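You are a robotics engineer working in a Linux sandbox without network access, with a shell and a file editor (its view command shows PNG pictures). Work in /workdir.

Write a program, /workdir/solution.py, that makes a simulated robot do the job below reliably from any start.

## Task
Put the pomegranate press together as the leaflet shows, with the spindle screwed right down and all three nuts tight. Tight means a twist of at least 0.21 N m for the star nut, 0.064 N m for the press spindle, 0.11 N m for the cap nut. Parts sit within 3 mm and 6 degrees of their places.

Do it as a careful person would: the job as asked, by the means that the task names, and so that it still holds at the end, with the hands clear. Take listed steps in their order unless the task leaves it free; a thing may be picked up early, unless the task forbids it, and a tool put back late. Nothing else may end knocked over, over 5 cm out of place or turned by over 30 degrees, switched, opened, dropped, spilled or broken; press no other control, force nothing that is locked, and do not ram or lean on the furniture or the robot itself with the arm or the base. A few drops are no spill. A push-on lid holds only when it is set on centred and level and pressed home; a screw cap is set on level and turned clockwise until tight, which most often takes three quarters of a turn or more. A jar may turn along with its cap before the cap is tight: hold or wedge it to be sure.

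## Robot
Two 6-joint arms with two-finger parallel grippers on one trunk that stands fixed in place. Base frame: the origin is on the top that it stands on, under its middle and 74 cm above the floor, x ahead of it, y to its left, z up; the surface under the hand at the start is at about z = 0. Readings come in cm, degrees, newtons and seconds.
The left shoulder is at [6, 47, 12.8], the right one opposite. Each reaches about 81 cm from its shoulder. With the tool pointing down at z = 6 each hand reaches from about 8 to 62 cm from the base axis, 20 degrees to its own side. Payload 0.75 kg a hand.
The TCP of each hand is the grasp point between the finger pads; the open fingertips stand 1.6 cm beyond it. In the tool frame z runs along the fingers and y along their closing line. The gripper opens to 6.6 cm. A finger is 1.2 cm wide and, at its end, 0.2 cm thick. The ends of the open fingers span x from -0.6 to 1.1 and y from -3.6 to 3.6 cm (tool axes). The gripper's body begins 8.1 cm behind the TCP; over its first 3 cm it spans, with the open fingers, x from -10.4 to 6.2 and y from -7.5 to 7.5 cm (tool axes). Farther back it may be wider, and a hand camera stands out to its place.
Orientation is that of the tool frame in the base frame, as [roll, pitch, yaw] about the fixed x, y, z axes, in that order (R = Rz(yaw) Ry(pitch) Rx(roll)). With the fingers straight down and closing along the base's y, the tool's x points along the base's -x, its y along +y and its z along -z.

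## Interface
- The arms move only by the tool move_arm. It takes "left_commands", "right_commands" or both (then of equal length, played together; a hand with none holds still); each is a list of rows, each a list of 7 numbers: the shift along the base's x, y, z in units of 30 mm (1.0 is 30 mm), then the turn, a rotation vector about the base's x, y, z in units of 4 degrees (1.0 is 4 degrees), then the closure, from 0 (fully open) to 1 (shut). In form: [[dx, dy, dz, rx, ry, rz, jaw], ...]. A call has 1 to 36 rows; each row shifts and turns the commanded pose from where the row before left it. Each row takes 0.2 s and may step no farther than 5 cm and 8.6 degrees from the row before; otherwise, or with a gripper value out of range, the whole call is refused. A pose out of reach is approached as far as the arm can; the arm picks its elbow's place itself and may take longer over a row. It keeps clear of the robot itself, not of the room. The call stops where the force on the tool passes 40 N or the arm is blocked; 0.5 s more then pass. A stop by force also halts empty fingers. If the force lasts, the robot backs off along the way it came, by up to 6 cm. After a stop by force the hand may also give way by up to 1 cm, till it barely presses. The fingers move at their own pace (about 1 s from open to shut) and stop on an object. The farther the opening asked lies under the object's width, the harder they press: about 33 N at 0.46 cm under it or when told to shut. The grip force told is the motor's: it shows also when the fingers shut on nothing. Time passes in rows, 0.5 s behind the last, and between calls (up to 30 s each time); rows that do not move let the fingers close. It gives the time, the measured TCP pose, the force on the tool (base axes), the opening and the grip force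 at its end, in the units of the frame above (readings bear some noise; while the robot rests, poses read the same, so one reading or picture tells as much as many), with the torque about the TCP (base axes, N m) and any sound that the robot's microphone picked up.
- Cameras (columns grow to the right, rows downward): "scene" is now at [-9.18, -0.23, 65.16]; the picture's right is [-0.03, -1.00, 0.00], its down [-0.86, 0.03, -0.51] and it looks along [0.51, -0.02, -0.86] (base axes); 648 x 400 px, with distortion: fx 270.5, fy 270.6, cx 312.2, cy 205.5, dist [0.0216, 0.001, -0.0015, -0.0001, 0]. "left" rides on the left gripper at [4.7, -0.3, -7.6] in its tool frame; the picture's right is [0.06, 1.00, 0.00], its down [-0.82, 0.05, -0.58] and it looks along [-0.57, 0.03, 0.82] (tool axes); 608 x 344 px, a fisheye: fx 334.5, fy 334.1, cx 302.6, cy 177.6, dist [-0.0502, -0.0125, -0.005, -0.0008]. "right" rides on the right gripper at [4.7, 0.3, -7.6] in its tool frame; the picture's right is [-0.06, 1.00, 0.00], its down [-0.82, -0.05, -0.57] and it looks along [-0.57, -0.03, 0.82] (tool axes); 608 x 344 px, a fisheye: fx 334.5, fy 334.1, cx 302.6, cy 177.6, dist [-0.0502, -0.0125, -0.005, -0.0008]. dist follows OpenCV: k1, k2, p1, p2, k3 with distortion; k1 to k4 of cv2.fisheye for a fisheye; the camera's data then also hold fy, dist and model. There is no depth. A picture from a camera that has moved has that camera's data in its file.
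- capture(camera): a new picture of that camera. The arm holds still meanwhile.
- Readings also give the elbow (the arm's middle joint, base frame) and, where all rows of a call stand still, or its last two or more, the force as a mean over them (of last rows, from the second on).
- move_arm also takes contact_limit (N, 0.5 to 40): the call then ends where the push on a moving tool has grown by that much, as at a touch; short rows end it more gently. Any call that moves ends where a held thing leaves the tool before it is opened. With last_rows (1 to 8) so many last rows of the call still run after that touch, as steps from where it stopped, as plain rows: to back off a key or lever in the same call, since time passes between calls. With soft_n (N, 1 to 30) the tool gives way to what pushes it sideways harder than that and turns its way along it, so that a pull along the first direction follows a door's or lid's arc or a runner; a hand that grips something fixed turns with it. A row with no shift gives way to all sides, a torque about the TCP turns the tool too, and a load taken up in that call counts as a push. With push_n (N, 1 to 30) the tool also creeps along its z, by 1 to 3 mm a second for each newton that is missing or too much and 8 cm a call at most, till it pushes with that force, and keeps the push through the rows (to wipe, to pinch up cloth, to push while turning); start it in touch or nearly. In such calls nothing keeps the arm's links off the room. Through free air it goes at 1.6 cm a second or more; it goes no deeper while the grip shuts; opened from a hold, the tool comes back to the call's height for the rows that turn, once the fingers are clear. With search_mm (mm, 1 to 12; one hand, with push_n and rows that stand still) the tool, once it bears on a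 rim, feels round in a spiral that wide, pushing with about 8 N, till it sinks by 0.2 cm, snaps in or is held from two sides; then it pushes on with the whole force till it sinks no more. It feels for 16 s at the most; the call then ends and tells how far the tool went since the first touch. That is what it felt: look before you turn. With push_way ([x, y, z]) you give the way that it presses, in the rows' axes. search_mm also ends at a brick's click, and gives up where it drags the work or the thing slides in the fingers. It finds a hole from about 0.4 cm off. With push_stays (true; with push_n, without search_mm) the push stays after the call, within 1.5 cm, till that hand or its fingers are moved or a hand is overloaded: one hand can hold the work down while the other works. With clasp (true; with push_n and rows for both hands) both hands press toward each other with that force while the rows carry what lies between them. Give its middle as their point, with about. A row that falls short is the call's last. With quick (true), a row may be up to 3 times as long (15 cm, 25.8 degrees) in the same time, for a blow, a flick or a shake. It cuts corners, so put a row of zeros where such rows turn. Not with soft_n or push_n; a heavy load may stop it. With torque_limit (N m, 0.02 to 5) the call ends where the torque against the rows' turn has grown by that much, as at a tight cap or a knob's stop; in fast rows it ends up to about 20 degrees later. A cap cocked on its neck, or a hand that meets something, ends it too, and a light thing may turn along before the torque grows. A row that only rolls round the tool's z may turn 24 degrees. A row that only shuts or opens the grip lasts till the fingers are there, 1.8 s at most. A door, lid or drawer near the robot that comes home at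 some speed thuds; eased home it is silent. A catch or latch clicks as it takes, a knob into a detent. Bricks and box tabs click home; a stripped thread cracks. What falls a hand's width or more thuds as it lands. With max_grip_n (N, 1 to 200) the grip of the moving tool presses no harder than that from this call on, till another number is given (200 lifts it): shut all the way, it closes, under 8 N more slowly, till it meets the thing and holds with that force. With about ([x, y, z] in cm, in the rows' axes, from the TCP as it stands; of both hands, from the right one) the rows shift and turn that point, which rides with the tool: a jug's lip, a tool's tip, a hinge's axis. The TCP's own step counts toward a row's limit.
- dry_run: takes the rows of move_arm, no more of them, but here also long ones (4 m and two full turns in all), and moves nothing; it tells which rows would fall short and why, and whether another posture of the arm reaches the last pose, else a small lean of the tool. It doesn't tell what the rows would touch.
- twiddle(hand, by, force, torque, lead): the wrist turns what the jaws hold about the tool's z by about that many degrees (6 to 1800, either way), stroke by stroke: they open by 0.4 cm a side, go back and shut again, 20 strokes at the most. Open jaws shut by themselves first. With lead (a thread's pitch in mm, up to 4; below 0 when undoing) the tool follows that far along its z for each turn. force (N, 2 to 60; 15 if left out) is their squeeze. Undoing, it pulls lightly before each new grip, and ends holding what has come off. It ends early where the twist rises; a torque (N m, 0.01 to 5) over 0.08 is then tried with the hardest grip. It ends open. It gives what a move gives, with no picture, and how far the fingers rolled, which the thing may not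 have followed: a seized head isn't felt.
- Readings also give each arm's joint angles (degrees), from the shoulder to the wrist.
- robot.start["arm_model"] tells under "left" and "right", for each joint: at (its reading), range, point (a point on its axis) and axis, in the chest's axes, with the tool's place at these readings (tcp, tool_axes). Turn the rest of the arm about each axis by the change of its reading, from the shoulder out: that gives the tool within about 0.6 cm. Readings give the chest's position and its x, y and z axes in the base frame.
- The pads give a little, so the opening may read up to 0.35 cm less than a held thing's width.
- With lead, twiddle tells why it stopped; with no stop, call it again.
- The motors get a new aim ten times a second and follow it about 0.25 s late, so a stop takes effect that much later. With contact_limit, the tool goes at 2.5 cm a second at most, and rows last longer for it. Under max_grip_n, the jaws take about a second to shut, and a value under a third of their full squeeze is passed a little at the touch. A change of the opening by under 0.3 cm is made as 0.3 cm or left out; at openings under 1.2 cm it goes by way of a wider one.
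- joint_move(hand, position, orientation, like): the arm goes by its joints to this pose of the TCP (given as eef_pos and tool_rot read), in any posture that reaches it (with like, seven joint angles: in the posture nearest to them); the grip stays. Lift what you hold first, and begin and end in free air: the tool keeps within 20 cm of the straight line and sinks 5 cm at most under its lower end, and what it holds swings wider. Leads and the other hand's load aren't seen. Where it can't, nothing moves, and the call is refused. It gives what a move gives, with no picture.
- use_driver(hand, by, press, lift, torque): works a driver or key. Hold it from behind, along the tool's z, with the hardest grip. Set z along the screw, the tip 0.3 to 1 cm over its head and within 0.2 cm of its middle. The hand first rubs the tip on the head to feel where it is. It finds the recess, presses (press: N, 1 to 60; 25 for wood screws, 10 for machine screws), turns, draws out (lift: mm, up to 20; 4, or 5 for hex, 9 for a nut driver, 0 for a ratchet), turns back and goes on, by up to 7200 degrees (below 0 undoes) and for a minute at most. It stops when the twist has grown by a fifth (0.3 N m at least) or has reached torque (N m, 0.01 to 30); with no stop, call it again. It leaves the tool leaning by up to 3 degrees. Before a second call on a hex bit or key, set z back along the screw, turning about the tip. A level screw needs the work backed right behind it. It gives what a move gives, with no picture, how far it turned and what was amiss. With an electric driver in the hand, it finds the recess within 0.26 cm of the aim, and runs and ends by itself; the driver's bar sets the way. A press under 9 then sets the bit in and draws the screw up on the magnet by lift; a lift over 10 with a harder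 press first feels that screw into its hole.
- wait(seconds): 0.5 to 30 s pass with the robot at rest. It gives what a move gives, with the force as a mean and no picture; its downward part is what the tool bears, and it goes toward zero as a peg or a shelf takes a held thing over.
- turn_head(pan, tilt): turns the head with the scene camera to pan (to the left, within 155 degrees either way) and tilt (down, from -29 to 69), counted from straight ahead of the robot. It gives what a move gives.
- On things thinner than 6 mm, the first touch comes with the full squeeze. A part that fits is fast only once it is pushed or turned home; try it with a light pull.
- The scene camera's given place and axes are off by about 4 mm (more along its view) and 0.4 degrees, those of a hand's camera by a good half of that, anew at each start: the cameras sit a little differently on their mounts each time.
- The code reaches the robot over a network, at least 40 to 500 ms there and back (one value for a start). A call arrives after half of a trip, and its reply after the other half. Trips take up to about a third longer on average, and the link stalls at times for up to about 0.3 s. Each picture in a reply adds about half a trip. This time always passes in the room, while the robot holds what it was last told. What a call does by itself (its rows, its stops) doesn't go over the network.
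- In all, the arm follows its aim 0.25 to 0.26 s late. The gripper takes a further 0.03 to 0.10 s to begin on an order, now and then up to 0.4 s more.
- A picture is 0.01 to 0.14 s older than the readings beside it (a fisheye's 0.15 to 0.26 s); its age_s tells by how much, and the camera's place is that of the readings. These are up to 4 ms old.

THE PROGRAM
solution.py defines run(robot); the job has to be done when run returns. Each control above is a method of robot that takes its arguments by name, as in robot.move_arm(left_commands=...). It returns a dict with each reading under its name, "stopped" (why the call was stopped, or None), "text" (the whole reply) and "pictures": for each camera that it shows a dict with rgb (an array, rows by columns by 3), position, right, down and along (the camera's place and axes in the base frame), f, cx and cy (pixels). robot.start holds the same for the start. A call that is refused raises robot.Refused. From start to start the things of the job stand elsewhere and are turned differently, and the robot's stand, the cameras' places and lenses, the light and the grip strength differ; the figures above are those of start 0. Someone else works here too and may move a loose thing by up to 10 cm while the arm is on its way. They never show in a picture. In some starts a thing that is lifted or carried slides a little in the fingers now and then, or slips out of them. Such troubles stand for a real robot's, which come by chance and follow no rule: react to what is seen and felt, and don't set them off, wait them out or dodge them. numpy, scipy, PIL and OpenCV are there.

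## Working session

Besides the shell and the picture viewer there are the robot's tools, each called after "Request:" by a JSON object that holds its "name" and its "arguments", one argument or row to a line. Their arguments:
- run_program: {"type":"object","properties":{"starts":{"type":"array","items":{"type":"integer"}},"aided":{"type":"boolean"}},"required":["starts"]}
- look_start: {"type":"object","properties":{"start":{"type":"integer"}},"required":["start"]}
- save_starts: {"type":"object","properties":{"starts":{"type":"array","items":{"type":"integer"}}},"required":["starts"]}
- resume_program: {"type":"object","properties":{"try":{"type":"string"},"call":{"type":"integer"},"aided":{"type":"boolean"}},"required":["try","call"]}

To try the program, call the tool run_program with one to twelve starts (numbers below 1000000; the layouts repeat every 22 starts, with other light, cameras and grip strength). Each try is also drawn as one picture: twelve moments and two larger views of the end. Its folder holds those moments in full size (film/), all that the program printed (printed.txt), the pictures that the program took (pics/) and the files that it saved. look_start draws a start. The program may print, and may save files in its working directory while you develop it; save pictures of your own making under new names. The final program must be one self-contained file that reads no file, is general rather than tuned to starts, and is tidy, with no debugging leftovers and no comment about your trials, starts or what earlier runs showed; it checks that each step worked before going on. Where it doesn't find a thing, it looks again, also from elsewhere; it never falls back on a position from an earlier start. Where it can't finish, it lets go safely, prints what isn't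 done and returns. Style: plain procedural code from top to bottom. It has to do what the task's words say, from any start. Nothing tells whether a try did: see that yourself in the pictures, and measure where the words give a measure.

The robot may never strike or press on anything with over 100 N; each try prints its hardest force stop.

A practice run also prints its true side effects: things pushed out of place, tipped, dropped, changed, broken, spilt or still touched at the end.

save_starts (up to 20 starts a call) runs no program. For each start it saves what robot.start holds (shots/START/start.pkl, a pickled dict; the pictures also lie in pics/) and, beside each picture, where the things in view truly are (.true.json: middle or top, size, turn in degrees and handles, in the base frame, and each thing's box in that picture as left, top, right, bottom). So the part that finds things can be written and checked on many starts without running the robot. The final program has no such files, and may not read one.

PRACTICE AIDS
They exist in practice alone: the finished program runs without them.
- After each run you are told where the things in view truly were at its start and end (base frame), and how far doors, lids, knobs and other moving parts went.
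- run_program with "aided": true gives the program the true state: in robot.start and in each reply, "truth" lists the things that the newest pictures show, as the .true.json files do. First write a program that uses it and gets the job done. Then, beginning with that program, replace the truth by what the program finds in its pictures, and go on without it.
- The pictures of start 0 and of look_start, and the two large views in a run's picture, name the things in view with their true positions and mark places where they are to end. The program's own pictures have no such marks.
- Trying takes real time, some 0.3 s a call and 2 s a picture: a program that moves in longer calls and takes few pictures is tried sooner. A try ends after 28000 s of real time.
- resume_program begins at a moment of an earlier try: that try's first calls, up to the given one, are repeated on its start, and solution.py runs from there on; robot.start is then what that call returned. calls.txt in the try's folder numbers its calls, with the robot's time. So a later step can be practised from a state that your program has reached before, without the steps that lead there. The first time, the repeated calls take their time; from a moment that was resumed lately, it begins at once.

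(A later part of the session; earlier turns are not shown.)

```bash
cd /workdir && cat src/i_find.py
```

```text
from h_look import *
from scipy.ndimage import binary_fill_holes, maximum_filter
# ---------------------------------------------------------------- finding things on the table

CELL = 0.3
TABLE = np.stack(np.meshgrid(np.arange(-4, 74, CELL), np.arange(-75, 52, CELL), [0.0], indexing="ij"), -1)[:, :, 0]


def look(colour, level, turns=(0,), rest=np.eye(4), least=0.19, perch=0.0):
    """colour: (low, high) of brightness, redness and yellowness against the table's; level: the height of the outline;
    rest: how it lies; least: the score that counts as a find; perch: the height of things that it may lie on."""
    return Record(low=np.array(colour[0]), high=np.array(colour[1]), level=level, turns=turns, rest=rest, least=least,
                  perch=perch)


RED = (-1.6, 0.3, -0.5), (0.3, 1.4, -0.1)
STEEL = (-1.2, -0.25, -0.35), (0.7, -0.08, -0.12)
PALE = (-0.5, -0.25, -0.35), (0.7, -0.06, -0.08)
SHINY = (-1.2, -0.25, -0.4), (1.0, -0.05, -0.08)
WHITE = (0.12, -0.25, -0.35), (0.9, -0.08, -0.12)
DARK = (-1.8, -0.25, -0.4), (-0.45, -0.04, -0.08)
BROWN = (-1.3, 0.06, -0.08), (-0.45, 0.25, 0.15)
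SHADED = (-1.1, -0.08, -0.12), (-0.4, 0.05, 0.1)
GOLD = (-1.2, -0.05, 0.22), (0.7, 0.4, 2.0)
WOOD = (-0.5, -0.04, -0.06), (0.4, 0.05, 0.12)
ALL_ROUND = range(0, 360, 15)
LYING_SPINDLE = pose((0, 0, 1.3)) @ nod(90) @ pose((0, 0, -5))
LOOKS = {
    "base": look(RED, 1.3, ALL_ROUND),
    "leaflet": look(PALE, 0, (-4, 4), least=0.1),
    "rack": look(BROWN, 0.8, ALL_ROUND),
    "bar": look(RED, 1.3, range(0, 180, 10)),
    "pan": look(STEEL, 0.8, ALL_ROUND),
    "grip": look(RED, 1.0),
    "basket": look(SHADED, 5.5),
    "disc": look(WHITE, 1.0),
    "plunger": look(DARK, 0.45),
    "catcher": look(STEEL, 2.0),
    "cup": look(PALE, 4.0),
    "star": look(DARK, 1.2),
    "cap": look(GOLD, 0.9),
    "spindle": look(SHINY, 1.3, ALL_ROUND, LYING_SPINDLE, least=0.12, perch=0.9),
    "washer": look(GOLD, 0.2, perch=1.5),
    "tube": look(SHINY, 0.8, range(0, 180, 15), pose((0, 0, 0.8)) @ nod(90) @ pose((0, 0, -4.55))),
}
LARGE = ("base", "leaflet", "rack", "bar", "pan")
ANY_TURN = {"star": (-20, 0, 20), "grip": range(-40, 41, 10), "spindle": (-30, 0, 30)}


def tints(view):
    """Brightness, redness and yellowness of each pixel, as logarithms and against those of the wooden table."""
    if not hasattr(view, "tints"):
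        r, g, b = np.moveaxis(np.log(view.light) / GAMMA, -1, 0)
        raw = np.stack([g, r - g, g - b], -1)
        pixels = pixels_of(view, TABLE[::3, ::3])
        some = sample(raw, pixels[in_picture(view.lens, pixels)])
        wood = some[np.all(np.abs(some - (4.9, 0.23, 0.35)) < (0.7, 0.11, 0.14), axis=1)]
        wood = wood[wood[:, 0] > np.median(wood[:, 0]) - 0.25] if len(wood) else np.array([(4.9, 0.23, 0.35)])
        view.tints = (raw - np.median(wood, 0)).astype(np.float32)
        for _ in range(2):
            bare = likeness(view, *WOOD)[::4, ::4, None]
            drift = cv2.GaussianBlur(view.tints[::4, ::4] * bare, (0, 0), 6) / (cv2.GaussianBlur(bare, (0, 0), 6)[..., None] + 0.05)
            view.tints -= cv2.resize(drift, tuple(view.lens.size))
    return view.tints


def likeness(view, low, high):
    """From 0 to 1, how well each pixel lies within these tints."""
    beyond = np.maximum(np.maximum(low - tints(view), tints(view) - high), 0) / (0.12, 0.04, 0.05)
    return np.exp(-0.5 * (beyond ** 2).sum(-1)).astype(np.float32)


def shows(view, pixels):
    return in_picture(view.lens, pixels, 0) & (True if view.mask is None else sample(view.mask, pixels) < 0.5)


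def from_above(view, image, level):
    """An image of this view as seen from above at one height."""
    pixels = pixels_of(view, TABLE + UP * level)
    return sample(image, pixels) * shows(view, pixels)


def on_floor(view, pixels):
    """The points of the table's plane that these pixels show."""
    camera = world(view.camera)
    rays = pixel_rays(view.lens, pixels) @ camera[:3, :3].T
    return (camera[:3, 3] + rays * camera[2, 3] / np.maximum(-rays[:, 2:], 0.01)).reshape(pixels.shape[:-1] + (3,))


def table_edge(view):
    """Where the wooden table ends on the right."""
    wood = from_above(view, likeness(view, *WOOD), 0)[(TABLE[:, 0, 0] > 26) & (TABLE[:, 0, 0] < 66)]
    return float(TABLE[0, np.argmax(wood.mean(0) > 0.4), 1])


def middle_of(shape, T):
    corners = apply(T, shape.corners)
    return (corners.max(0) + corners.min(0)) / 2


def outline_filter(shape, T):
    """Weights that reward a colour within the shape's outline from above and punish it just outside."""
    half = int(norm(apply(T, shape.corners)[:, :2]).max() / CELL) + 6
    x, y = np.mgrid[-half:half + 1, -half:half + 1] * CELL
    eye, back = UP * 900, inv(T)
    rays = (np.stack([x, y, 0 * x], -1).reshape(-1, 3) - eye) @ T[:3, :3]
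    inside = binary_fill_holes(first_hit(shape, apply(back, eye), rays).reshape(x.shape) < 9)
    around = maximum_filter(inside, 9) & ~maximum_filter(inside, 3)
    return (inside / inside.sum() - 0.8 * around / around.sum()).astype(np.float32)


def coloured_places(view, kind, spec, hidden, edge):
    """Poses at which the view has a patch with the colour and the outline of this kind of thing, the best first."""
    like, open_ = likeness(view, spec.low, spec.high), 1 - hidden.astype(np.float32)
    guessed = cv2.GaussianBlur(like * open_, (0, 0), 2) / (cv2.GaussianBlur(open_, (0, 0), 2) + 0.05)
    image = from_above(view, np.where(hidden, guessed, like), spec.level)
    weights = outline_filter(SHAPES[kind], spec.rest)
    centre, size = ((len(weights) - 1) / 2,) * 2, weights.shape
    scores = np.array([cv2.filter2D(image, -1, cv2.warpAffine(weights, cv2.getRotationMatrix2D(centre, turn, 1), size),
                                    borderType=cv2.BORDER_CONSTANT) for turn in spec.turns])
    on_table = (TABLE[..., 1] > edge - 1) & (TABLE[..., 0] < WALL - 4)
    peaks = np.argwhere((scores == maximum_filter(scores, (3, 11, 11), mode="wrap")) & (scores > 0.15) & on_table)
    peaks = sorted(map(tuple, peaks), key=lambda peak: -scores[peak])[:40]
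    return [flat(*TABLE[i, j], spec.turns[k]) @ spec.rest for k, i, j in peaks]


def match_on_table(view, thing, T, solids, radius, turns=(0,)):
    """Slides and turns a thing from the pose T till it fits the view. Gives the match and the pose."""
    turn = 0 if thing.kind in ROUND and tilt_of(T) < 20 else 10
    spot = frame(pose(middle_of(thing.shape, T)), (radius, radius, 0.1, 0.3, 0.3, turn))
    body = frame(inv(spot.T) @ T, parent=spot, shape=thing.shape)
    body.name = thing.name  #DBG
    return search(view, spot, [body], solids, radius, turns), world(body)


def silhouette(view, solids, pixels):
    """How far off the solids are met behind these pixels; inf where none is."""
    camera = world(view.camera)
    rays, depth = pixel_rays(view.lens, pixels) @ camera[:3, :3].T, np.full(len(pixels), np.inf)
    for solid in solids:
        back = inv(world(solid))
        depth = np.minimum(depth, first_hit(solid.shape, apply(back, camera[:3, 3]), rays @ back[:3, :3].T))
    return depth


def hidden_by(view, solids):
    """The pixels that show these solids."""
    pixels = np.stack(np.meshgrid(*(np.arange(0.5, size, 2) for size in view.lens.size)), -1)
    met = silhouette(view, solids, pixels.reshape(-1, 2)).reshape(pixels.shape[:2]) < np.inf
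    return np.kron(met, np.ones((2, 2), bool))


def colour_match(view, kind, T, solids, edge):
    """From 0 to 1, how well a thing at T has its own colour within its outline and bare table around it.

    A standing tube mirrors its surroundings and has no colour of its own."""
    if kind == "tube" and tilt_of(T) < 20:
        return 0.9
    corners = pixels_of(view, apply(T, SHAPES[kind].corners))
    low, high = corners.min(0), corners.max(0)
    step = max(0.7, np.sqrt(np.prod(high - low)) / 40)
    grid = np.stack(np.meshgrid(*(np.arange(a - 7 * step, b + 7 * step, step) for a, b in zip(low, high))), -1)
    own, others = (silhouette(view, bodies, grid.reshape(-1, 2)).reshape(grid.shape[:2])
                   for bodies in ([frame(T, shape=SHAPES[kind])], solids))
    inside, shown = binary_fill_holes(own < np.inf), shows(view, grid)
    around = maximum_filter(inside, 13) & ~maximum_filter(inside, 5) & shown & (others == np.inf)
    around &= on_floor(view, grid)[..., 1] > edge + 1
    seen = inside & shown & (others >= own)
    coloured = sample(likeness(view, LOOKS[kind].low, LOOKS[kind].high), grid)[seen].sum() / max(seen.sum(), 0.5 * inside.sum(), 1)
    bare = (sample(likeness(view, *WOOD), grid)[around].sum() + 8) / (around.sum() + 10)
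    return float(coloured * bare)


def is_loose(thing):
    return thing.parent is None


def height_under(T, shape, others):
    """The height of the other things at the middle of a shape at T."""
    x, y, _ = middle_of(shape, T)
    return max([top for other in others for px, py, radius, top in posts_of(other) if np.hypot(x - px, y - py) < radius] + [0])


def sightings(job, view, thing, solids, hidden):
    """Where the view may show the thing, as (score, pose), the likeliest first."""
    spec, rack, found = LOOKS[thing.kind], job.things["rack"], []
    poses = [(T, height_under(T, thing.shape, solids)) for T in coloured_places(view, thing.kind, spec, hidden, job.edge)]
    poses = [raised(T, height) for T, height in poses if height <= spec.perch][:7]
    racked = [rack.T @ pose(place) for place in RACK_PLACES.get(thing.kind, []) if rack.seen]
    poses += [T for T in racked if not height_under(T, thing.shape, [other for other in solids if other is not rack])]
    turns = (-5, 5) if len(spec.turns) > 1 else ANY_TURN.get(thing.kind, (0,))
    for T in poses:
        match, T = match_on_table(view, thing, T, solids, 9 if thing.kind == "leaflet" else 1.2, turns)
        if not any(norm((T[:3, 3] - place)[:2]) < 1.2 for place in thing.not_at):
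            home = rack if thing.kind in RACK_PLACES else job.things["base"]
            far = norm(T[:3, 3] - home.T[:3, 3]) / 65 * (home.seen and thing.kind not in LARGE)
            found.append((match * colour_match(view, thing.kind, T, solids, job.edge) / (1 + 2 * far ** 4), T))
    return sorted(found, key=lambda sighting: -sighting[0])


def stock_rack(job):
    """Puts the tubes and washers that have not left the rack on their places there."""
    rack = job.things["rack"]
    for kind in ("tube", "washer"):
        for number, place in enumerate(RACK_PLACES[kind], 1):
            thing = job.things[f"{kind} {number}"]
            if thing.racked:
                thing.T, thing.seen = rack.T @ pose(place), rack.seen


def note_place(thing, T):
    """Takes over where a thing is seen, unless it still lies where it was measured from close by."""
    if not (thing.seen and thing.measured and norm((T - thing.T)[:2, 3]) < 1.2):
        thing.T, thing.seen, thing.measured = T, True, False


def assign(job, view, things):
    """Gives each of these things the sighting that suits all of them best, if there is one."""
    solids = [other for other in job.things.values() if other.seen and not any(other is thing for thing in things)]
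    hidden = hidden_by(view, solids)
    seen = {thing.kind: sightings(job, view, thing, solids, hidden) for thing in things}
    places, options = [], {}
    for row, thing in enumerate(things):
        spec = LOOKS[thing.kind]
        for score, T in seen[thing.kind][::-1]:
            ray = unit(np.r_[middle_of(thing.shape, T)[:2], spec.level] - world(view.camera)[:3, 3])
            column = next((k for k, place in enumerate(places) if norm(place - ray) < 0.028), len(places))
            places[column:column + 1] = [ray]
            if score > spec.least:
                options[row, column] = score * (1.5 if thing.seen and norm((T - thing.T)[:2, 3]) < 2 else 1), T
    job.scores = {things[r].name: round(s, 2) for (r, c), (s, _) in sorted(options.items(), key=lambda o: o[1][0])}  #DBG
    worth = np.zeros((len(things), len(places) + len(things)))
    for key, (score, _) in options.items():
        worth[key] = score
    for key in zip(*linear_sum_assignment(-worth)):
        if key in options:
            note_place(things[key[0]], options[key][1])


def map_clutter(job, view):
    """Posts over all that is neither bare table nor a known thing, as high as the head's view allows it to be."""
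    known = [thing for thing in job.things.values() if thing.seen]
    known += [frame(pose((x, y, 0)), shape=turned([(r + 1, 0), (r + 1, min(top, 20)), (0, min(top, 20))], []))
              for x, y, r, top in ROBOT_POSTS]
    strange = (likeness(view, *WOOD) < 0.1) & ~maximum_filter(binary_fill_holes(hidden_by(view, known)), 9)
    strange = cv2.morphologyEx(strange.astype(np.float32), cv2.MORPH_OPEN, np.ones((3, 3)))
    ground = lattice((0, 70), (job.edge + 3, 58), (0, 0), 1.5)
    filled = np.array([sample(strange, pixels_of(view, ground + UP * z)) > 0.4 for z in range(27)])
    heights = np.cumprod(filled, axis=0).sum(0)
    job.clutter = [(x, y, 1.1, top if top > 24 else min(top + 1, 9)) for (x, y, _), top in zip(ground, heights) if top]
    job.clutter += [(x, job.edge - 17, 6, 14) for x in range(14, 75, 6)]


def head_view(job, pan=0):
    command(job, "turn_head", pan=pan, tilt=56)
    picture = job.robot.capture(camera="scene")["pictures"]["scene"]
    return make_view(picture, frame(shifted(camera_pose(picture), job.head_shift)))


def follow_base(job, view, radius, turns):
    """Finds the base, with the parts on it, near its last place. Gives the match."""
    base = job.things["base"]
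    base.prior, base.sigma = base.T, np.array([radius, radius, 0.1, 0.3, 0.3, 10])
    match = search(view, base, with_parts(job, base), [], radius, turns)
    base.T, base.sigma = flat(*base.T[:2, 3], 0, yaw_of(base.T)), np.zeros(6)
    return match


def survey(job, view):
    """Finds what is on the table in a picture of the head's camera."""
    solids, job.edge = [], table_edge(view)
    for kind in LARGE:
        thing = job.things[kind]
        if kind == "base" and thing.seen:
            follow_base(job, view, 11, range(-24, 25, 6))
        elif is_loose(thing) and not (kind == "leaflet" and thing.seen):
            for score, T in sightings(job, view, thing, solids, hidden_by(view, solids))[:1]:
                if score > LOOKS[kind].least:
                    note_place(thing, T)
        if is_loose(thing) and thing.seen:
            solids += with_parts(job, thing)
    stock_rack(job)
    assign(job, view, [thing for thing in job.things.values()
                       if is_loose(thing) and not thing.racked and thing.kind not in LARGE + ("spindle",)])
    map_clutter(job, view)


def sweep(job, things, count):
    """Looks for things with the right hand's camera, first round the places where they are likeliest."""
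    arm = job.arms["right"]
    spots = list(lattice((6, 58), (job.edge + 8, 8), (0, 0), 14))
    spots += [thing.T[:3, 3] * (1, 1, 0) for thing in things if not thing.seen and thing.T[0, 3] < WALL]
    for _ in range(count):
        lost = [thing for thing in things if not thing.seen]
        if not lost or not spots:
            break
        likeliest = lost[0].T[:3, 3] if lost[0].T[0, 3] < WALL else job.things["rack"].T[:3, 3] + (3, 8, 0)
        spot = spots.pop(int(np.argmin(norm(np.array(spots) - likeliest))))
        try:
            bring_camera(job, arm, spot, 27, tool_pose(spot, bearing(spot - SHOULDER[arm.side]), -15))
        except Trouble:
            continue
        assign(job, hand_view(job, arm), lost)
        print('  sweep', [thing.name for thing in lost], job.scores)  #DBG
```

```bash
cd /workdir && cat src/j_take.py; cat sp3.py sp1.py sp2.py
```

```text
from i_find import *
# ---------------------------------------------------------------- how each part is held and where it goes


def part(width, pinch, grips, seats, entry, turn=15, force=200, opening=2.0, leans=(0, 10, 20, 30, 40, -10, -20),
         lift=1.5, slack=0.0):
    """width: across the fingers; pinch: the point between the pads that does the gripping; grips: (x, y, z, azimuth) on
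    the part; seats: its places on the base; entry: the height at which it meets its guide; turn: its symmetry;
    slack: how far over its seat it is let go."""
    return Record(width=width, pinch=np.array(pinch, float), grips=grips, seats=seats, entry=entry, turn=turn,
                  force=force, opening=min(width + opening, FULL_GAP), leans=leans, lift=lift, slack=slack)


def on_rods(z):
    return [(x, 0, z) for x in RODS]


BESIDE_EARS = [(*xy, 1.2, bearing(xy) + side) for xy in circle(4.56, 12)[[1, 5, 7, 11]] for side in (-90, 90)]
SLANTS = (45, 55, 35, 65, 25, -45, -55, -35, -65)
PARTS = {
    "cup": part(4.72, (0.3, 0, 0.5), [(0, 0, 2.9, 0)], [(*CUP_RING, 1.4)], 1.7, force=12),
    "catcher": part(5.42, (0.3, 0, 0.7), [(0, 0, 1.9, 0)], [(*CUP_RING, 3.65)], 5.4, force=12),
    "pan": part(0.24, (0.4, 0, 1.05), BESIDE_EARS, [(0, 0, 6.2)], ROD_TOP, turn=360, leans=(0, 10, -10, 20)),
    "disc": part(5.44, (0.4, 0, 1.25), [(0, 0, 0.65, 0)], [(0, 0, 6.62)], 7.5, force=20, leans=(0, 8, -8)),
    "basket": part(0.23, (0.3, 0, 0.5), [(0, 2.95, 4.6, 0), (0, -2.95, 4.6, 0)], [(0, 0, 6.62)], 7.85),
    "plunger": part(1.6, (0.3, 0, 0.5), [(0, 0, 5.0, 0)], [(0, 0, 7.82)], 12.15, force=20),
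    "tube": part(1.6, (0.3, 0, 0.5), [(0, 0, 5.2, 0), (0, 0, 7.5, 0)], on_rods(6.62), ROD_TOP, lift=3.5),
    "bar": part(3.18, (0.3, 0, 0.7), [(x, 0, 1.3, 0) for x in (0, -3, 3)], [(0, 0, 15.72)], ROD_TOP, turn=180),
    "washer": part(1.6, (0.45, 0, 1.3), [(0, 0, 0.1, 0)], on_rods(17.5), ROD_TOP, opening=1.2, slack=1.1),
    "star": part(3.0, (0.2, 0, 0.9), [(0, 0, 1.15, 90)], on_rods(17.7), ROD_TOP, turn=60, force=20, opening=1.6,
                 leans=(0, 10, -10, 20), slack=0.9),
    "spindle": part(2.6, (0.3, 0, 0.9), [(0, 0, 5.0, 0)], [(0, 0, 13.8)], 17.5, opening=1.4, leans=SLANTS, lift=3.5,
                    slack=1.5),
    "grip": part(5.6, (0.3, 0, 1.25), [(0, 0, 0.65, 0)], [(0, 0, 19.8)], 22.0, turn=30, force=20, leans=(0, 8, -8)),
    "cap": part(2.2, (0.3, 0, 1.15), [(0, 0, 0.85, 0)], [(0, 0, 21.0)], 22.0, leans=(0, 10, -10), slack=0.65),
    "lying tube": part(1.6, (0.3, 0, 1.15), [(0, 0, 5.2, 0)], on_rods(6.62), ROD_TOP, leans=SLANTS, lift=2.5),
}
BY_THE_SHAFT = part(1.13, (0.4, 0, 1.15), [(0, 0, z, 0) for z in (2.6, 1.9, 1.2)], [], 0, opening=1.0, lift=2.5)
HOVER = 1.8


def set_goal(thing):
    """Chooses how the part is to be held and where it goes, by how it stands now."""
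    thing.lying = tilt_of(world(thing)) > 45 or thing.kind == "spindle"
    thing.spec = PARTS.get("lying " * thing.lying + thing.kind, PARTS[thing.kind])
    thing.seat = thing.spec.seats[thing.number]
    thing.depth = thing.spec.entry - thing.seat[2]


# ---------------------------------------------------------------- taking parts up


def grasp_pose(spec, grip, lean):
    """The tool's pose in the part's axes."""
    return tool_pose(grip[:3], grip[3], lean) @ pose(-spec.pinch)


def ease(arm, room, poses, floor=0.0):
    """How comfortable a set of tool poses is: below zero if one of them is blocked or out of reach."""
    if poses[0][2, 2] > -0.3 or apply(poses[0], room.hand[:, :3])[:, 2].min() < floor + 0.22:
        return -9.0
    angles = [motor_angles(arm, T) for T in poses]
    if not all(within_limits(q, 1.5) for q in angles):
        return -9.0
    slack = min(np.minimum(q - JOINT_LOW, JOINT_HIGH - q).min() for q in angles)
    gap = min(clearance(room, T) for T in poses)
    return gap + 0.1 if gap < 0.3 else min(gap, 1.5) + min(slack, 15) / 15 + 0.5 - max(abs(q[3]) for q in angles) / 180


def best_of(choices):
    return max(choices, key=lambda choice: choice[0], default=(-9, None))


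def room_for(job, arm, thing, spec):
    """The surroundings of the open hand at a part. The fingers may reach into the pan once that is on the base."""
    pan = job.things["pan"]
    return surroundings(job, arm, [thing] + [pan] * pan.done, spec.opening, load=False)


def pick_choices(job, arm, thing, spec, grasp, place):
    """The tool's poses that take the part from this place with this grasp. Those that have failed count less."""
    room, floor = room_for(job, arm, thing, spec), min(apply(place, thing.shape.corners)[:, 2].min(), 0)
    choices = []
    for turn in range(0, 360, spec.turn):
        T = place @ spin(turn) @ grasp
        failures = sum(norm(as_six(inv(T) @ failed) / (3, 3, 3, 25, 25, 40)) < 1 for failed in thing.failed)
        choices.append((ease(arm, room, [T, raised(T, 3), raised(T, 6)], floor) * 0.5 ** failures, T))
    return choices


def seat_choices(job, arm, thing, grasp):
    """The tool's poses that have the part on its seat with this grasp."""
    room = room_for(job, arm, thing, thing.spec)
    heights = np.linspace(1, thing.depth + HOVER, 4)
    turns = range(0, 360, thing.spec.turn if is_keyed(thing) else 15)
    poses = [thing.holder.T @ pose(thing.seat) @ spin(turn) @ grasp for turn in turns]
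    return [(ease(arm, room, [raised(T, h) for h in heights]), T) for T in poses]


def is_keyed(thing):
    return thing.kind in ("pan", "bar")


def choose_grasp(job, arm, thing, place):
    """The tool's pose that takes the part from this place so that it can be put on its seat."""
    spec, choices = thing.spec, []
    for rank, lean in enumerate(spec.leans):
        for order, grip in enumerate(spec.grips):
            grasp = grasp_pose(spec, grip, lean)
            score, T = best_of(pick_choices(job, arm, thing, spec, grasp, place))
            if score > 0:
                score = min(score, best_of(seat_choices(job, arm, thing, grasp))[0])
                choices.append((score * 0.9 ** rank * 0.99 ** order, T))
        if best_of(choices)[0] > 3 * 0.9 ** (rank + 1):
            break
    return best_of(choices)


def neighbours(job, thing):
    centre = world(thing)[:3, 3]
    return [other for other in job.things.values() if other is not thing and other.seen
            and norm(world(other)[:3, 3] - centre) < 25]


def measure_loose(job, arm, thing, radius, turns=(0,)):
    """Fits a loose part to a new picture; it counts as lost if it isn't there."""
    view, others = hand_view(job, arm), neighbours(job, thing)
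    match, T = match_on_table(view, thing, thing.T, others, radius, turns)
    colour = colour_match(view, thing.kind, T, others, job.edge)
    print('  look', round(match, 2), round(colour, 2), (T - thing.T)[:3, 3], round(wrap(yaw_of(T) - yaw_of(thing.T))))  #DBG
    if match < (0.19 if radius > 1 else 0.12) or match * colour < 0.03:
        thing.not_at.append(thing.T[:3, 3])
        thing.seen, thing.racked = False, thing.racked and len(thing.not_at) < 2
        raise Trouble(f"the {thing.name} is not where it was seen")
    thing.T, thing.measured = T, True


def look_closely(job, arm, thing, T):
    """Measures the part from a pose like the one that is to take it."""
    set_gap(job, arm, FULL_GAP)
    size = np.ptp(apply(thing.T, thing.shape.corners), axis=0).max()
    bring_camera(job, arm, middle_of(thing.shape, thing.T), 13 + 0.5 * size, T @ nod(max(0, 125 - tilt_of(T @ arm.mount))))
    if tilt_of(thing.T) > 20:
        turns = (-10, -5, 0, 5, 10, 173, 180, 187)
    else:
        turns = (0,) if thing.kind in ROUND else ANY_TURN.get(thing.kind, (-10, -5, 0, 5, 10))
    measure_loose(job, arm, thing, 2.8, turns)


def take(job, arm, thing, spec, T):
    """Looks at the part, grips it with the tool at about this pose, and lifts it."""
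    grasp = inv(thing.T) @ T
    look_closely(job, arm, thing, T)
    score, T = best_of([(score - 0.02 * norm(rotvec(other @ inv(T))), other)
                        for score, other in pick_choices(job, arm, thing, spec, grasp, thing.T) if score > -0.1])
    if T is None:
        raise Trouble(f"the {thing.name} can't be taken that way")
    thing.failed.append(T)
    grasp, before = inv(thing.T) @ T, thing.T
    set_gap(job, arm, spec.opening)
    top = apply(thing.T, thing.shape.corners)[:, 2].max()
    above = raised(T, max(top + 2.6 - T[2, 3], 2))
    approach(job, arm, above)
    settle(job, arm, above, tolerance=0.2)
    measure_loose(job, arm, thing, 0.8)
    T = raised(thing.T @ grasp, (before - thing.T)[2, 3] / 2)
    slide(job, arm, T, 0.5)
    settle(job, arm, T, spec.pinch, 0.12)
    measure_loose(job, arm, thing, 0.4)
    print('  at grasp', (inv(hand_pose(arm)) @ thing.T - inv(grasp))[:3, 3], miss(arm, T))  #DBG
    if norm(miss(arm, T, spec.pinch)[:3]) > 0.6:
        raise Trouble(f"the hand does not get to the {thing.name}")
    pinch(job, arm, thing, spec, grasp)
    thing.failed.pop()
    thing.not_at.clear()
    rise(job, arm, spec.lift)


def close_on(job, arm, thing, spec, force):
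    """Shuts the fingers, and makes sure that they have the part between them."""
    set_gap(job, arm, 0, force)
    if not max(spec.width - 0.45, 0.1) < arm.gap < spec.width + 0.45:
        set_gap(job, arm, spec.opening)
        raise Trouble(f"the fingers did not close on the {thing.name}")


def pinch(job, arm, thing, spec, grasp):
    """Takes hold of the part, which draws it into the middle between the fingers."""
    held = inv(hand_pose(arm)) @ world(thing)
    held[1, 3] -= apply(held @ grasp, spec.pinch)[1]
    close_on(job, arm, thing, spec, spec.force)
    print('  gap', arm.gap, job.reply[arm.side + '_finger_force'])  #DBG
    thing.parent, thing.racked, thing.measured = frame(pose(spec.pinch), parent=arm.hand), False, False
    thing.T = pose(-spec.pinch) @ held
    arm.load, arm.load_gap = thing, arm.gap
def grain(view):
    if not hasattr(view,'grain'):
        soft=np.log(view.rgb.mean(-1)+20)
        gx,gy=(cv2.Sobel(soft,-1,dx,1-dx)/8 for dx in (1,0))
        view.grain=cv2.GaussianBlur(np.stack([gx*gx,gx*gy,gy*gy],-1),(0,0),PAR['blur'])
    return view.grain
PAR=dict(blur=1.3,k=.025,out=.7,tip=.3)
def probes():
    # z, across, toward the eye, lengthwise, group
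    P=[(z,.5*np.sin(a),.5*np.cos(a),0,0) for z in np.linspace(1.05,3.75,6) for a in (-.8,0,.8)]
    P+=[(z,1.3*np.sin(a),1.3*np.cos(a),1,1) for z in (4.25,4.75,5.2,5.7) for a in (-.9,-.5,-.15,.15,.5,.9)]
    P+=[(z,s*.95,0,0,2) for z in np.linspace(1.05,3.3,4) for s in (-1,1)]+[(z,0,.4,0,2) for z in (.3,4.5,5.3)]
    P+=[(z,1.3*np.sin(a),1.3*np.cos(a),1,3) for z in (3.65,6.35) for a in (-.9,-.6,.6,.9)]+[(z,s*1.75,0,1,3) for z in (4.4,5.5) for s in (-1,1)]
    return np.array(P)
PROBES=probes()
def stripe_scores(view,places):
    "places: rows x,y,z (collar middle),yaw"
    eye=world(view.camera)[:3,3]; a=np.radians(places[:,3]); axis=np.c_[np.cos(a),np.sin(a),0*a]
    across=unit(np.cross(axis,eye-places[:,:3])); toward=np.cross(across,axis)
    pts=places[:,None,:3]+(PROBES[:,:3]-(5,0,0))@np.stack([axis,across,toward],1)
    px=pixels_of(view,pts); d=unit(pixels_of(view,pts+.05*axis[:,None])-px)
    J=sample(grain(view),px); along=J[...,0]*d[...,0]**2+2*J[...,1]*d[...,0]*d[...,1]+J[...,2]*d[...,1]**2
    along,athwart=np.sqrt(np.maximum(along,0)),np.sqrt(np.maximum(J[...,0]+J[...,2]-along,0))
    e=np.maximum(np.where(PROBES[:,3],athwart-along,along-PAR.get('th',.5)*athwart),0); e=e*e/(e*e+PAR['k']**2)
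    w=shows(view,px); m=[(e*w)[:,g].sum(1)/np.maximum(w[:,g].sum(1),.7*g.sum()) for g in (PROBES[:,4]==k for k in range(4))]
    return np.sqrt(np.maximum(m[0]-PAR['out']*m[2],0)*np.maximum(m[1]-PAR['out']*m[3],0))
def locate(view,centres,yaws,height):
    places=np.array([(x,y,height(x,y),0) for x,y in centres]); places=(places[:,None]+np.outer(yaws,(0,0,0,1))).reshape(-1,4)
    for step,keep in ((.25,12),(.12,4),(.06,1)):
        s=np.concatenate([stripe_scores(view,p) for p in np.array_split(places,len(places)//4000+1)])
        near=np.array(list(itertools.product((-1,0,1),(-1,0,1),(0,),(-32,-16,0,16,32))))*step
        places=(places[np.argsort(-s)[:keep],None]+near).reshape(-1,4)
    s=stripe_scores(view,places); x,y,z,yaw=places[s.argmax()]
    return s.max(),flat(x,y,z-1.3,yaw)@LYING_SPINDLE
exec(open('rp.py').read()); exec(open('sp3.py').read()); PAR.update(eval(sys.argv[2]))
I,N=pickle.load(open('v/spshots.pkl','rb')); half=int(sys.argv[1]); R=[]
for run,st,i,c,d,_,ang in I[half::2]:
    if ang>50 or d>34: continue
    job,v,s=shot((run,st),i)
    m,T=locate(v,lattice((-4,4),(-4,4),(0,0),.5)[:,:2]+c[:2],range(0,360,15),lambda x,y:c[2])
    e=apply(T,(0,0,4.1))-c; px=pixels_of(v,apply(T,np.outer(np.linspace(.5,6,12),UP)))
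    R.append((run,st,i,d,ang,m,shows(v,px).mean(),e@T[:3,2],e@np.cross(UP,T[:3,2]),bearing(T[:3,2]),0))
pickle.dump(R,open(f'v/sp{half}.pkl','wb'))
import pickle,numpy as np
np.set_printoptions(precision=2,suppress=True,linewidth=200)
R=np.array(sorted(pickle.load(open('v/sp0.pkl','rb'))+pickle.load(open('v/sp1.pkl','rb'))))
for lo,hi in((0,13),(13,20),(20,26),(26,32),(32,42)):
    a=R[(R[:,3]>lo)&(R[:,3]<=hi)]; bad=np.hypot(a[:,7],a[:,8])>.9
    print(lo,hi,len(a),'bad',bad.sum(),'match',np.percentile(a[~bad,5],[0,10,50]),'second',np.percentile(a[~bad,6],[50,90,100]),'along',np.percentile(a[~bad,7],[5,50,95]),'across',np.percentile(a[~bad,8],[5,50,95]),'colour',np.percentile(a[~bad,10],[0,10,50]))
for r in R:
    if np.hypot(r[7],r[8])>.9 and r[3]<32: print(r[:3].astype(int),r[3:])
```

```bash
cd /workdir && cat src/l_move.py src/m_run.py; cat rp.py; grep -n "spindle" -A14 src/e_parts.py | head -90
```

```text
from k_put import *
# ---------------------------------------------------------------- moving things on the table


def free_places(job, things, places, margin):
    """Those of the places (moves of the things) that keep this far from all else, with the room that is left."""
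    others = [other for other in job.things.values() if other.seen and not any(other is thing for thing in things)
              and not any(other is arm.load for arm in job.arms.values())]
    posts = np.array(ROBOT_POSTS + job.clutter + [post for other in others for post in posts_of(other)])
    own = np.array([post for thing in things for post in posts_of(thing)])
    found = []
    for move in places:
        xy = apply(move, own[:, :3] * (1, 1, 0))[:, :2]
        gap = (norm(xy[:, None] - posts[:, :2]) - posts[:, 2] - own[:, 2:3]).min()
        gap = min(gap, (xy[:, 1] - own[:, 2]).min() - job.edge)
        if gap > margin:
            found.append((gap, move))
    return found


def table_places(job, thing, arms):
    """Free places on the table for the part, those that suit these arms best first."""
    rest = LOOKS[thing.kind].rest if thing.lying else np.eye(4)
    model = frame(rest, shape=thing.shape)
    turns = range(0, 360, 30) if thing.lying or is_keyed(thing) else (0,)
    moves = [flat(x, y, 0, turn) for x in np.arange(10, 46, 1.5) for y in np.arange(-48, 19, 1.5) for turn in turns]
    strain = lambda T: max(abs(norm((T[:3, 3] - SHOULDER[arm.side])[:2]) - 36) - 3 * (arm.side == "left") for arm in arms)
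    thing.seen = False
    places = free_places(job, [model], [move for move in moves if strain(move) < 30], 1.0)
    thing.seen = True
    places = [move @ rest for gap, move in sorted(places, key=lambda place: strain(place[1]) - 2.5 * min(place[0], 4))]
    return places[:12] + places[12:300:7]


def put_choice(job, arm, thing, grasp, place):
    """The best way to stand the part at a place with this grasp: (ease, the part's pose)."""
    room = surroundings(job, arm, [thing], thing.spec.opening, load=False)
    poses = [place @ spin(turn) for turn in range(0, 360, 360 if is_keyed(thing) else 15 if thing.lying else 30)]
    return best_of([(ease(arm, room, [raised(T @ grasp, h) for h in (0, 3, 7)]), T) for T in poses])


def choose_handover(job, giver, thing, spec):
    """A pose for the giver to take the part, and a place on the table from which the right arm can put it on."""
    taker = job.arms["right"]
    leans = (90, -90, 70, -70, 110, -110, 130, -130, 50, -50) if thing.lying else (0, 10, 20, -10, 30, -20, 40, -30)
    picks = [(*best_of(pick_choices(job, giver, thing, spec, grasp_pose(spec, grip, lean), thing.T)), rank)
             for rank, lean in enumerate(leans) for grip in spec.grips]
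    picks = sorted([(score * 0.9 ** rank, T) for score, T, rank in picks if score > 0], key=lambda pick: -pick[0])[:12]
    choices = []
    for place in table_places(job, thing, [giver, taker]) if picks else []:
        ways = [(min(score, put), T, there) for score, T in picks
                for put, there in [put_choice(job, giver, thing, inv(thing.T) @ T, place)]]
        score, T, there = best_of(ways)
        if score > 0:
            choices.append((min(score, choose_grasp(job, taker, thing, there)[0]), (spec, T, there)))
            if choices[-1][0] > 2.2 - 0.05 * len(choices):
                break
    return best_of(choices)


def set_down(job, arm, place):
    """Stands the held part on the table at this pose and lets go of it."""
    thing = arm.load
    travel(job, arm, raised(place @ inv(in_hand(arm)), 4))
    measure_held(job, arm, hand_view(job, arm), 0.6)
    goal = place @ inv(in_hand(arm))
    settle(job, arm, raised(goal, 1.2), tolerance=0.3)
    slide(job, arm, raised(goal, -0.35), 0.3, free=False)
    relax(job, arm)
    thing.T, thing.parent, arm.load = shifted(place, (world(thing) - place)[:3, 3] * (1, 1, 0)), None, None
    set_gap(job, arm, thing.spec.opening)
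    rise(job, arm, 3)


def base_strain(T):
    """By how much a base at T is too far off for the right arm to screw its parts on."""
    away = norm(apply(T, [(RODS[0], 0, 0), (RODS[1], 0, 0), (0, 0, 0)])[:, :2] - SHOULDER["right"][:2])
    return (away - (51.5, 51.5, 48.5)).max()


def choose_drag(job, arm):
    """A pose for the tool on a rod, and a move that brings the base within easy reach."""
    base = job.things["base"]
    centre, spec = pose(base.T[:3, 3]), PARTS["tube"]
    moves = [centre @ flat(x, y, 0, turn) @ inv(centre) for x, y, _ in lattice((-10, 4), (-10, 4), (0, 0), 1) for turn in range(-20, 21, 10)]
    moves = [move for move in moves if base_strain(move @ base.T) < -0.7]
    cost = lambda move: norm(apply(move, base.T[:3, 3]) - base.T[:3, 3]) + abs(yaw_of(move)) / 4
    moves = sorted(free_places(job, with_parts(job, base), moves, 0.0), key=lambda place: cost(place[1]) - 2 * min(place[0], 2.5))
    room, far = surroundings(job, arm, gap=2.6), surroundings(job, arm, with_parts(job, base), 2.6)
    rod = min(RODS, key=lambda x: norm(apply(base.T, (x, 0, 0)) - SHOULDER[arm.side]))
    for _, move in moves[:5]:
        poses = [(base.T @ grasp_pose(spec, (rod, 0, z, azimuth), lean), z)
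                 for z, lean in ((9.5, 35), (9.5, -35), (11, 20), (13, 0)) for azimuth in range(0, 360, 15)]
        pull = unit(apply(move, apply(base.T, (rod, 0, 0))) - apply(base.T, (rod, 0, 0)))
        choices = [(min(ease(arm, room, [raised(T, h) for h in (0, 4, 22 - z)]), ease(arm, far, [move @ T])), T, z) for T, z in poses]
        _, T = best_of([(score + abs(T[:3, 1] @ pull) - 0.2 * z, T) for score, T, z in choices if score > 0])
        if T is not None:
            return T, move
    raise Trouble("the base can't be brought within reach")


def draw_base_near(job, arm):
    """Slides the base by one of its rods where it stands too far off."""
    base = job.things["base"]
    for _ in range(3):
        if base_strain(base.T) < 0:
            return
        T, move = choose_drag(job, arm)
        grasp = inv(base.T) @ T
        set_gap(job, arm, 2.6)
        travel(job, arm, raised(T, 22 - T[2, 3]))
        measure_base(job, arm, hand_view(job, arm), 0.7)
        T = base.T @ grasp
        slide(job, arm, T, 0.6)
        settle(job, arm, T, tolerance=0.15)
        set_gap(job, arm, 0)
        slide(job, arm, move @ T, 0.2)
        set_gap(job, arm, 2.6)
        base.T = hand_pose(arm) @ inv(grasp)
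        rise(job, arm, 22 - T[2, 3])
        print('  dragged', as_six(move @ T @ inv(grasp))[[0, 1, 5]], end=' ')  #DBG
        match = follow_base(job, hand_view(job, arm), 2.5, range(-20, 21, 4))
        print(round(match, 2), as_six(base.T)[[0, 1, 5]], base_strain(base.T))  #DBG
        if match < 0.25:
            raise Trouble("the base is not where it was drawn")
from l_move import *
# ---------------------------------------------------------------- the job

STEPS = ["cup", "catcher", "pan", "disc", "basket", "plunger", "tube 1", "tube 2", "bar", "washer 1", "washer 2",
         "star 1", "star 2", "spindle", "grip", "cap"]


def new_thing(name, holder):
    kind = name.split()[0]
    thing = frame(flat(WALL, 0), shape=SHAPES[kind])
    vars(thing).update(name=name, kind=kind, number=int(name.endswith("2")), holder=holder, seen=False, measured=False,
                       racked=kind in ("tube", "washer"), not_at=[], failed=[], done=False)
    return thing


def new_job(robot):
    base = new_thing("base", None)
    things = {"base": base, **{name: new_thing(name, base) for name in ["leaflet", "rack"] + STEPS}}
    return Record(robot=robot, reply=robot.start, arms={side: new_arm(robot.start, side) for side in SHOULDER},
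                  things=things, clutter=[(35, 0, 70, ROD_TOP)], head_shift=np.zeros(3), edge=0.0)


def look_round(job):
    """Takes both arms out of the way and finds what is on the table."""
    for arm in job.arms.values():
        park(job, arm)
    for pan in (-30, 20, 0):
        if pan == 0 or not all(job.things[kind].seen for kind in LARGE):
            view = head_view(job, pan)
            survey(job, view)
    print('  survey', job.scores, [name for name, thing in job.things.items() if not thing.seen])  #DBG
    return view


def get_ready(job):
    """Finds everything, and calibrates the right arm and the head's camera on the base."""
    base, right = job.things["base"], job.arms["right"]
    for arm in job.arms.values():
        if not arm.aim_known:
            regain_aim(job, arm)
        park(job, arm)
    view = head_view(job)
    survey(job, view)
    if not all(job.things[kind].seen for kind in ("base", "leaflet", "rack")):
        view = look_round(job)
    if not base.seen:
        raise Trouble("the base is not to be seen")
    print('  survey', job.scores, [name for name, thing in job.things.items() if not thing.seen])  #DBG
    calibrate_mount(job, right)
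    before = base.T
    calibrate_arm(job, right, base, 7)
    shift = (base.T - before)[:3, 3] * (1, 1, 0)
    if norm(shift) < 2.5:
        job.head_shift += shift
        for other in [view.camera] + [thing for thing in job.things.values() if thing is not base and thing.seen]:
            other.T = shifted(other.T, shift)
    sweep(job, [job.things[name] for name in STEPS], 5)
    map_clutter(job, view)


def find(job, thing):
    """Looks for a part that has not been seen yet, or was not where it had been."""
    if thing.kind != "spindle":
        look_round(job)
    sweep(job, [thing], 20)
    if not thing.seen:
        thing.not_at.clear()
        raise Trouble(f"the {thing.name} is not to be found")
    look_round(job)


def move_aside(job, thing, score):
    """Takes the part to a place on the table where the right hand gets a better hold of it, if there is one."""
    right, left = job.arms["right"], job.arms["left"]
    park(job, right)
    giver = left if thing.T[1, 3] > -10 else right
    if not giver.calibrated:
        calibrate_mount(job, giver)
        calibrate_arm(job, giver, thing, 5)
    holds = [thing.spec] + [BY_THE_SHAFT] * (thing.kind == "spindle")
    better, way = best_of([choose_handover(job, giver, thing, spec) for spec in holds])
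    print('  handover', giver.side, round(better, 2), way and (way[0].width, way[2][:2, 3]))  #DBG
    if better > max(score, 0):
        spec, T, place = way
        take(job, giver, thing, spec, T)
        set_down(job, giver, place)
        park(job, left)


def fetch(job, arm, thing):
    """Gets the part into the hand, so that it can be put on its seat."""
    if not thing.seen:
        find(job, thing)
    set_goal(thing)
    job.clutter = [post for post in job.clutter if norm(post[:2] - middle_of(thing.shape, thing.T)[:2]) > 5]
    score, T = choose_grasp(job, arm, thing, thing.T)
    print('  grasp', round(score, 2))  #DBG
    if score < 0.6:
        move_aside(job, thing, score)
        score, T = choose_grasp(job, arm, thing, thing.T)
    if score <= 0:
        raise Trouble(f"the {thing.name} can't be taken")
    take(job, arm, thing, thing.spec, T)


def fit_part(job, thing):
    """Goes on with a part from wherever it is now: on the table, in the hand or on its seat."""
    arm = job.arms["right"]
    if is_loose(thing):
        if thing.name == "tube 1":
            draw_base_near(job, arm)
        fetch(job, arm, thing)
    if arm.load is thing:
        put_on(job, arm)
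    check_seated(job, arm, thing)
    if thing.kind in THREADS:
        screw_down(job, arm, thing)
    thing.done = True


def free_hands(job):
    """Stands whatever is still held on the table, and takes the hands away."""
    for arm in job.arms.values():
        if arm.load is not None:
            rise(job, arm, 3)
            for place in table_places(job, arm.load, [arm]):
                score, place = put_choice(job, arm, arm.load, inv(in_hand(arm)), place)
                if score > 1:
                    set_down(job, arm, place)
                    break
        elif arm.jaw == 1:
            set_gap(job, arm, min(arm.gap + 1.2, FULL_GAP))
        park(job, arm)


def keep_trying(job, step, *arguments):
    """Does a step, and after trouble begins it afresh. False if it does not work."""
    for attempt in range(8):
        try:
            if attempt:
                free_hands(job)
                look_round(job)
            step(job, *arguments)
            return True
        except Trouble as trouble:
            print(f"Trouble: {trouble}.")
    return False


def run(robot):
    job = new_job(robot)
    if keep_trying(job, get_ready):
        mark(job, 'ready')  #DBG
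        for name in STEPS:
            if not keep_trying(job, fit_part, job.things[name]):
                break
            mark(job, name)  #DBG
    keep_trying(job, free_hands)
    left_over = [name for name in STEPS if not job.things[name].done]
    print("Not fitted: " + ", ".join(left_over) + "." if left_over else "The press is put together.")
import sys,pickle,glob
exec(open('/workdir/build.py').read().split("if __name__")[0])
exec(body(False)); exec(open('/workdir/src/x_tail.py').read())
def rdir(n): return glob.glob(f'/workdir/runs/{n:03d}_*' if isinstance(n,int) else f'/workdir/runs/{n[0]:03d}_start{n[1]}')[0]
def load(n): return pickle.load(open(rdir(n)+'/data.pkl','rb'))
def state(n,name): return thaw(open(rdir(n)+f'/state_{name}.pkl','rb').read())
def shot(n,i):
    "job (as it was when the picture was taken), view and record of a recorded picture"
    s=pickle.load(open(rdir(n)+f'/shots/{i:03d}.pkl','rb')); p=s['pic']; p['rgb']=cv2.imdecode(p['rgb'],1); job=thaw(s['job'])
    job.robot=Record(capture=lambda camera:{'pictures':{camera:p}},truth=s['truth'],known=truth_things(s['truth']))
    v=make_view(p,frame(shifted(camera_pose(p),job.head_shift))) if s['cam']=='scene' else hand_view(job,job.arms[s['cam']])
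    return job,v,s
from mt import mont
def over(view,bodies,solids=(),sc=1.5,crop=False,tag=''):
    im=cv2.resize((255*(view.rgb[:,:,::-1]/255.)**.75).astype(np.uint8),None,fx=sc,fy=sc,interpolation=cv2.INTER_CUBIC); P=[]
    for b in bodies:
        e=visible_edges(view,b,list(bodies)+list(solids))
        if not len(e.index): continue
        find_edges(e,2); w=edge_errors(e,1.0)[2]; P.append((e.pixels+.5)*sc-.5)
        for p,ww in zip(P[-1],w): cv2.circle(im,tuple(np.round(p*16).astype(int)),16,(0,255,0) if ww>.15 else (255,0,255),-1,cv2.LINE_AA,4)
    if crop and P:
        P=np.vstack(P); a=np.maximum(P.min(0)-25,0).astype(int); b=(P.max(0)+25).astype(int); im=im[a[1]:b[1],a[0]:b[0]]
    im=im[::-1,::-1].copy() if view.lens.fisheye else im
    cv2.putText(im,str(tag),(4,16),0,.6,(0,255,255),1); return im
def dimfit(sights,P,Sg,reaches=(4,3,2,2,1.5)):
    "bodies with .make(P) are rebuilt; frames with sigma are free"
    keys=list(Sg); P0=dict(P); free=[]
    for view,bodies,_ in sights:
        for f in chain(view.camera)+[g for b in bodies for g in chain(b)]:
            if f.sigma.any() and not any(f is g for g in free): free.append(f)
    allb={id(b):b for _,bs,os_ in sights for b in bs+os_ if hasattr(b,'make')}
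    sigma=np.r_[np.maximum(np.concatenate([f.sigma for f in free]),1e-5),[Sg[k] for k in keys]]
    for reach in reaches:
      for tol in reach*np.array([.6,.4]):
        made={}
        for b in allb.values():
            if b.make not in made: made[b.make]=[b.make(P)]+[b.make({**P,k:P[k]+.01}) for k in keys]
            b.shape=made[b.make][0]
        H=np.diag(sigma**-2.); pull=H@np.r_[np.concatenate([as_six(inv(f.prior)@f.T) for f in free]),[P[k]-P0[k] for k in keys]]
        for view,bodies,others in sights:
            for b in bodies:
                e=visible_edges(view,b,bodies+others)
                if not len(e.index): continue
                find_edges(e,reach); placed,err,w,g=edge_errors(e,tol); J=edge_jacobian(e,placed,g,free); K=np.zeros((len(err),len(keys)))
                if hasattr(b,'make'):
                    T=world(b); eye=apply(inv(T),world(view.camera)[:3,3])
                    for j,sh in enumerate(made[b.make][1:]): K[:,j]=(((edges_seen_from(sh,eye)[0][e.index]-e.points)@T[:3,:3].T)*g).sum(1)/.01
                J=np.c_[J,K]; W=J.T*w/tol**2; H+=W@J; pull+=W@err
        st=np.linalg.solve(H,-pull)
        for i,f in enumerate(free): f.T=f.T@from_six(st[6*i:6*i+6])
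        for j,k in enumerate(keys): P[k]+=st[6*len(free)+j]
    sd=np.sqrt(np.diag(np.linalg.inv(H)))[6*len(free):]
    print({k:f'{P[k]:.3f}~{s:.3f}' for k,s in zip(keys,sd)})
search=_search
7:RACK_PLACES = {"tube": [(x, 0, 0.8) for x in PEGS], "washer": [(x, 0, 1.57) for x in RIDGES], "spindle": [(0, 0, 0.8)]}
8-LEAFLET = np.array([15.2, 21.25, 26.3])
9-
10-
11-def rounded(corners, radius, bend=4, between=10):
12-    corners = np.array(corners, float)
13-    arcs = []
14-    for before, corner, after in zip(np.roll(corners, 1, 0), corners, np.roll(corners, -1, 0)):
15-        u, v = unit(before - corner), unit(after - corner)
16-        half = np.arccos(u @ v) / 2
17-        centre = corner + unit(u + v) * radius / np.sin(half)
18-        ends = corner + np.array([u, v]) * radius / np.tan(half) - centre
19-        arcs.append(centre + unit(np.linspace(*ends, bend)) * radius)
20-    return np.vstack([np.r_[a, np.linspace(a[-1], b[0], between + 2)[1:-1]] for a, b in zip(arcs, arcs[1:] + arcs[:1])])
21-
--
118:def spindle_shape():
119-    shape = turned([(0, 0), (0.33, 0), (0.56, 0.7), (0.56, 4), (1.31, 4), (1.31, 5.94), (0.3, 6), (0.3, 8.1), (0, 8.2)],
120-                   [(0.33, 0, 10), (1.31, 4, 32), (1.31, 5.94, 32), (0.2, 8.2, 14)],
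121-                   [(0.33, 0, 0.52, 0.7, 3), (0.56, 0.8, 0.56, 4, 10), (1.31, 4, 1.31, 5.94, 8), (0.3, 7.2, 0.3, 8, 5)])
122-    add_hull(shape, box((-0.38, 0.38), (-0.38, 0.38), (6, 7.2)))
123-    for z in (6, 7.2):
124-        square_edges(shape, 0.38, z, 3)
125-    for x, y, _ in box((-0.38, 0.38), (-0.38, 0.38), (0,)):
126-        add_line(shape, (x, y, 6), (x, y, 7.2), 5)
127-    shape.posts = [(0, 0, 1.3, 6), (0, 0, 0.5, 8.2)]
128-    return shape
129-
130-
131-def leaflet_shape():
132-    """The leaflet leans back from its lower edge."""
--
161:    "spindle": spindle_shape(),
162-    "grip": grip_shape(),
163-    "cap": turned([(1.1, 0), (1.1, 1.3), (0.6, 1.65), (0, 1.8)], [(1.1, 0, 32), (1.1, 1.3, 32)], [(1.1, 0, 1.1, 1.3, 4)]),
164-}
165-ROUND = ("cup", "catcher", "disc", "basket", "plunger", "tube", "washer", "cap")
166-SHAPES["plunger"].posts = [(0, 0, 2.75, 0.5), (0, 0, 0.8, 5.8)]
```

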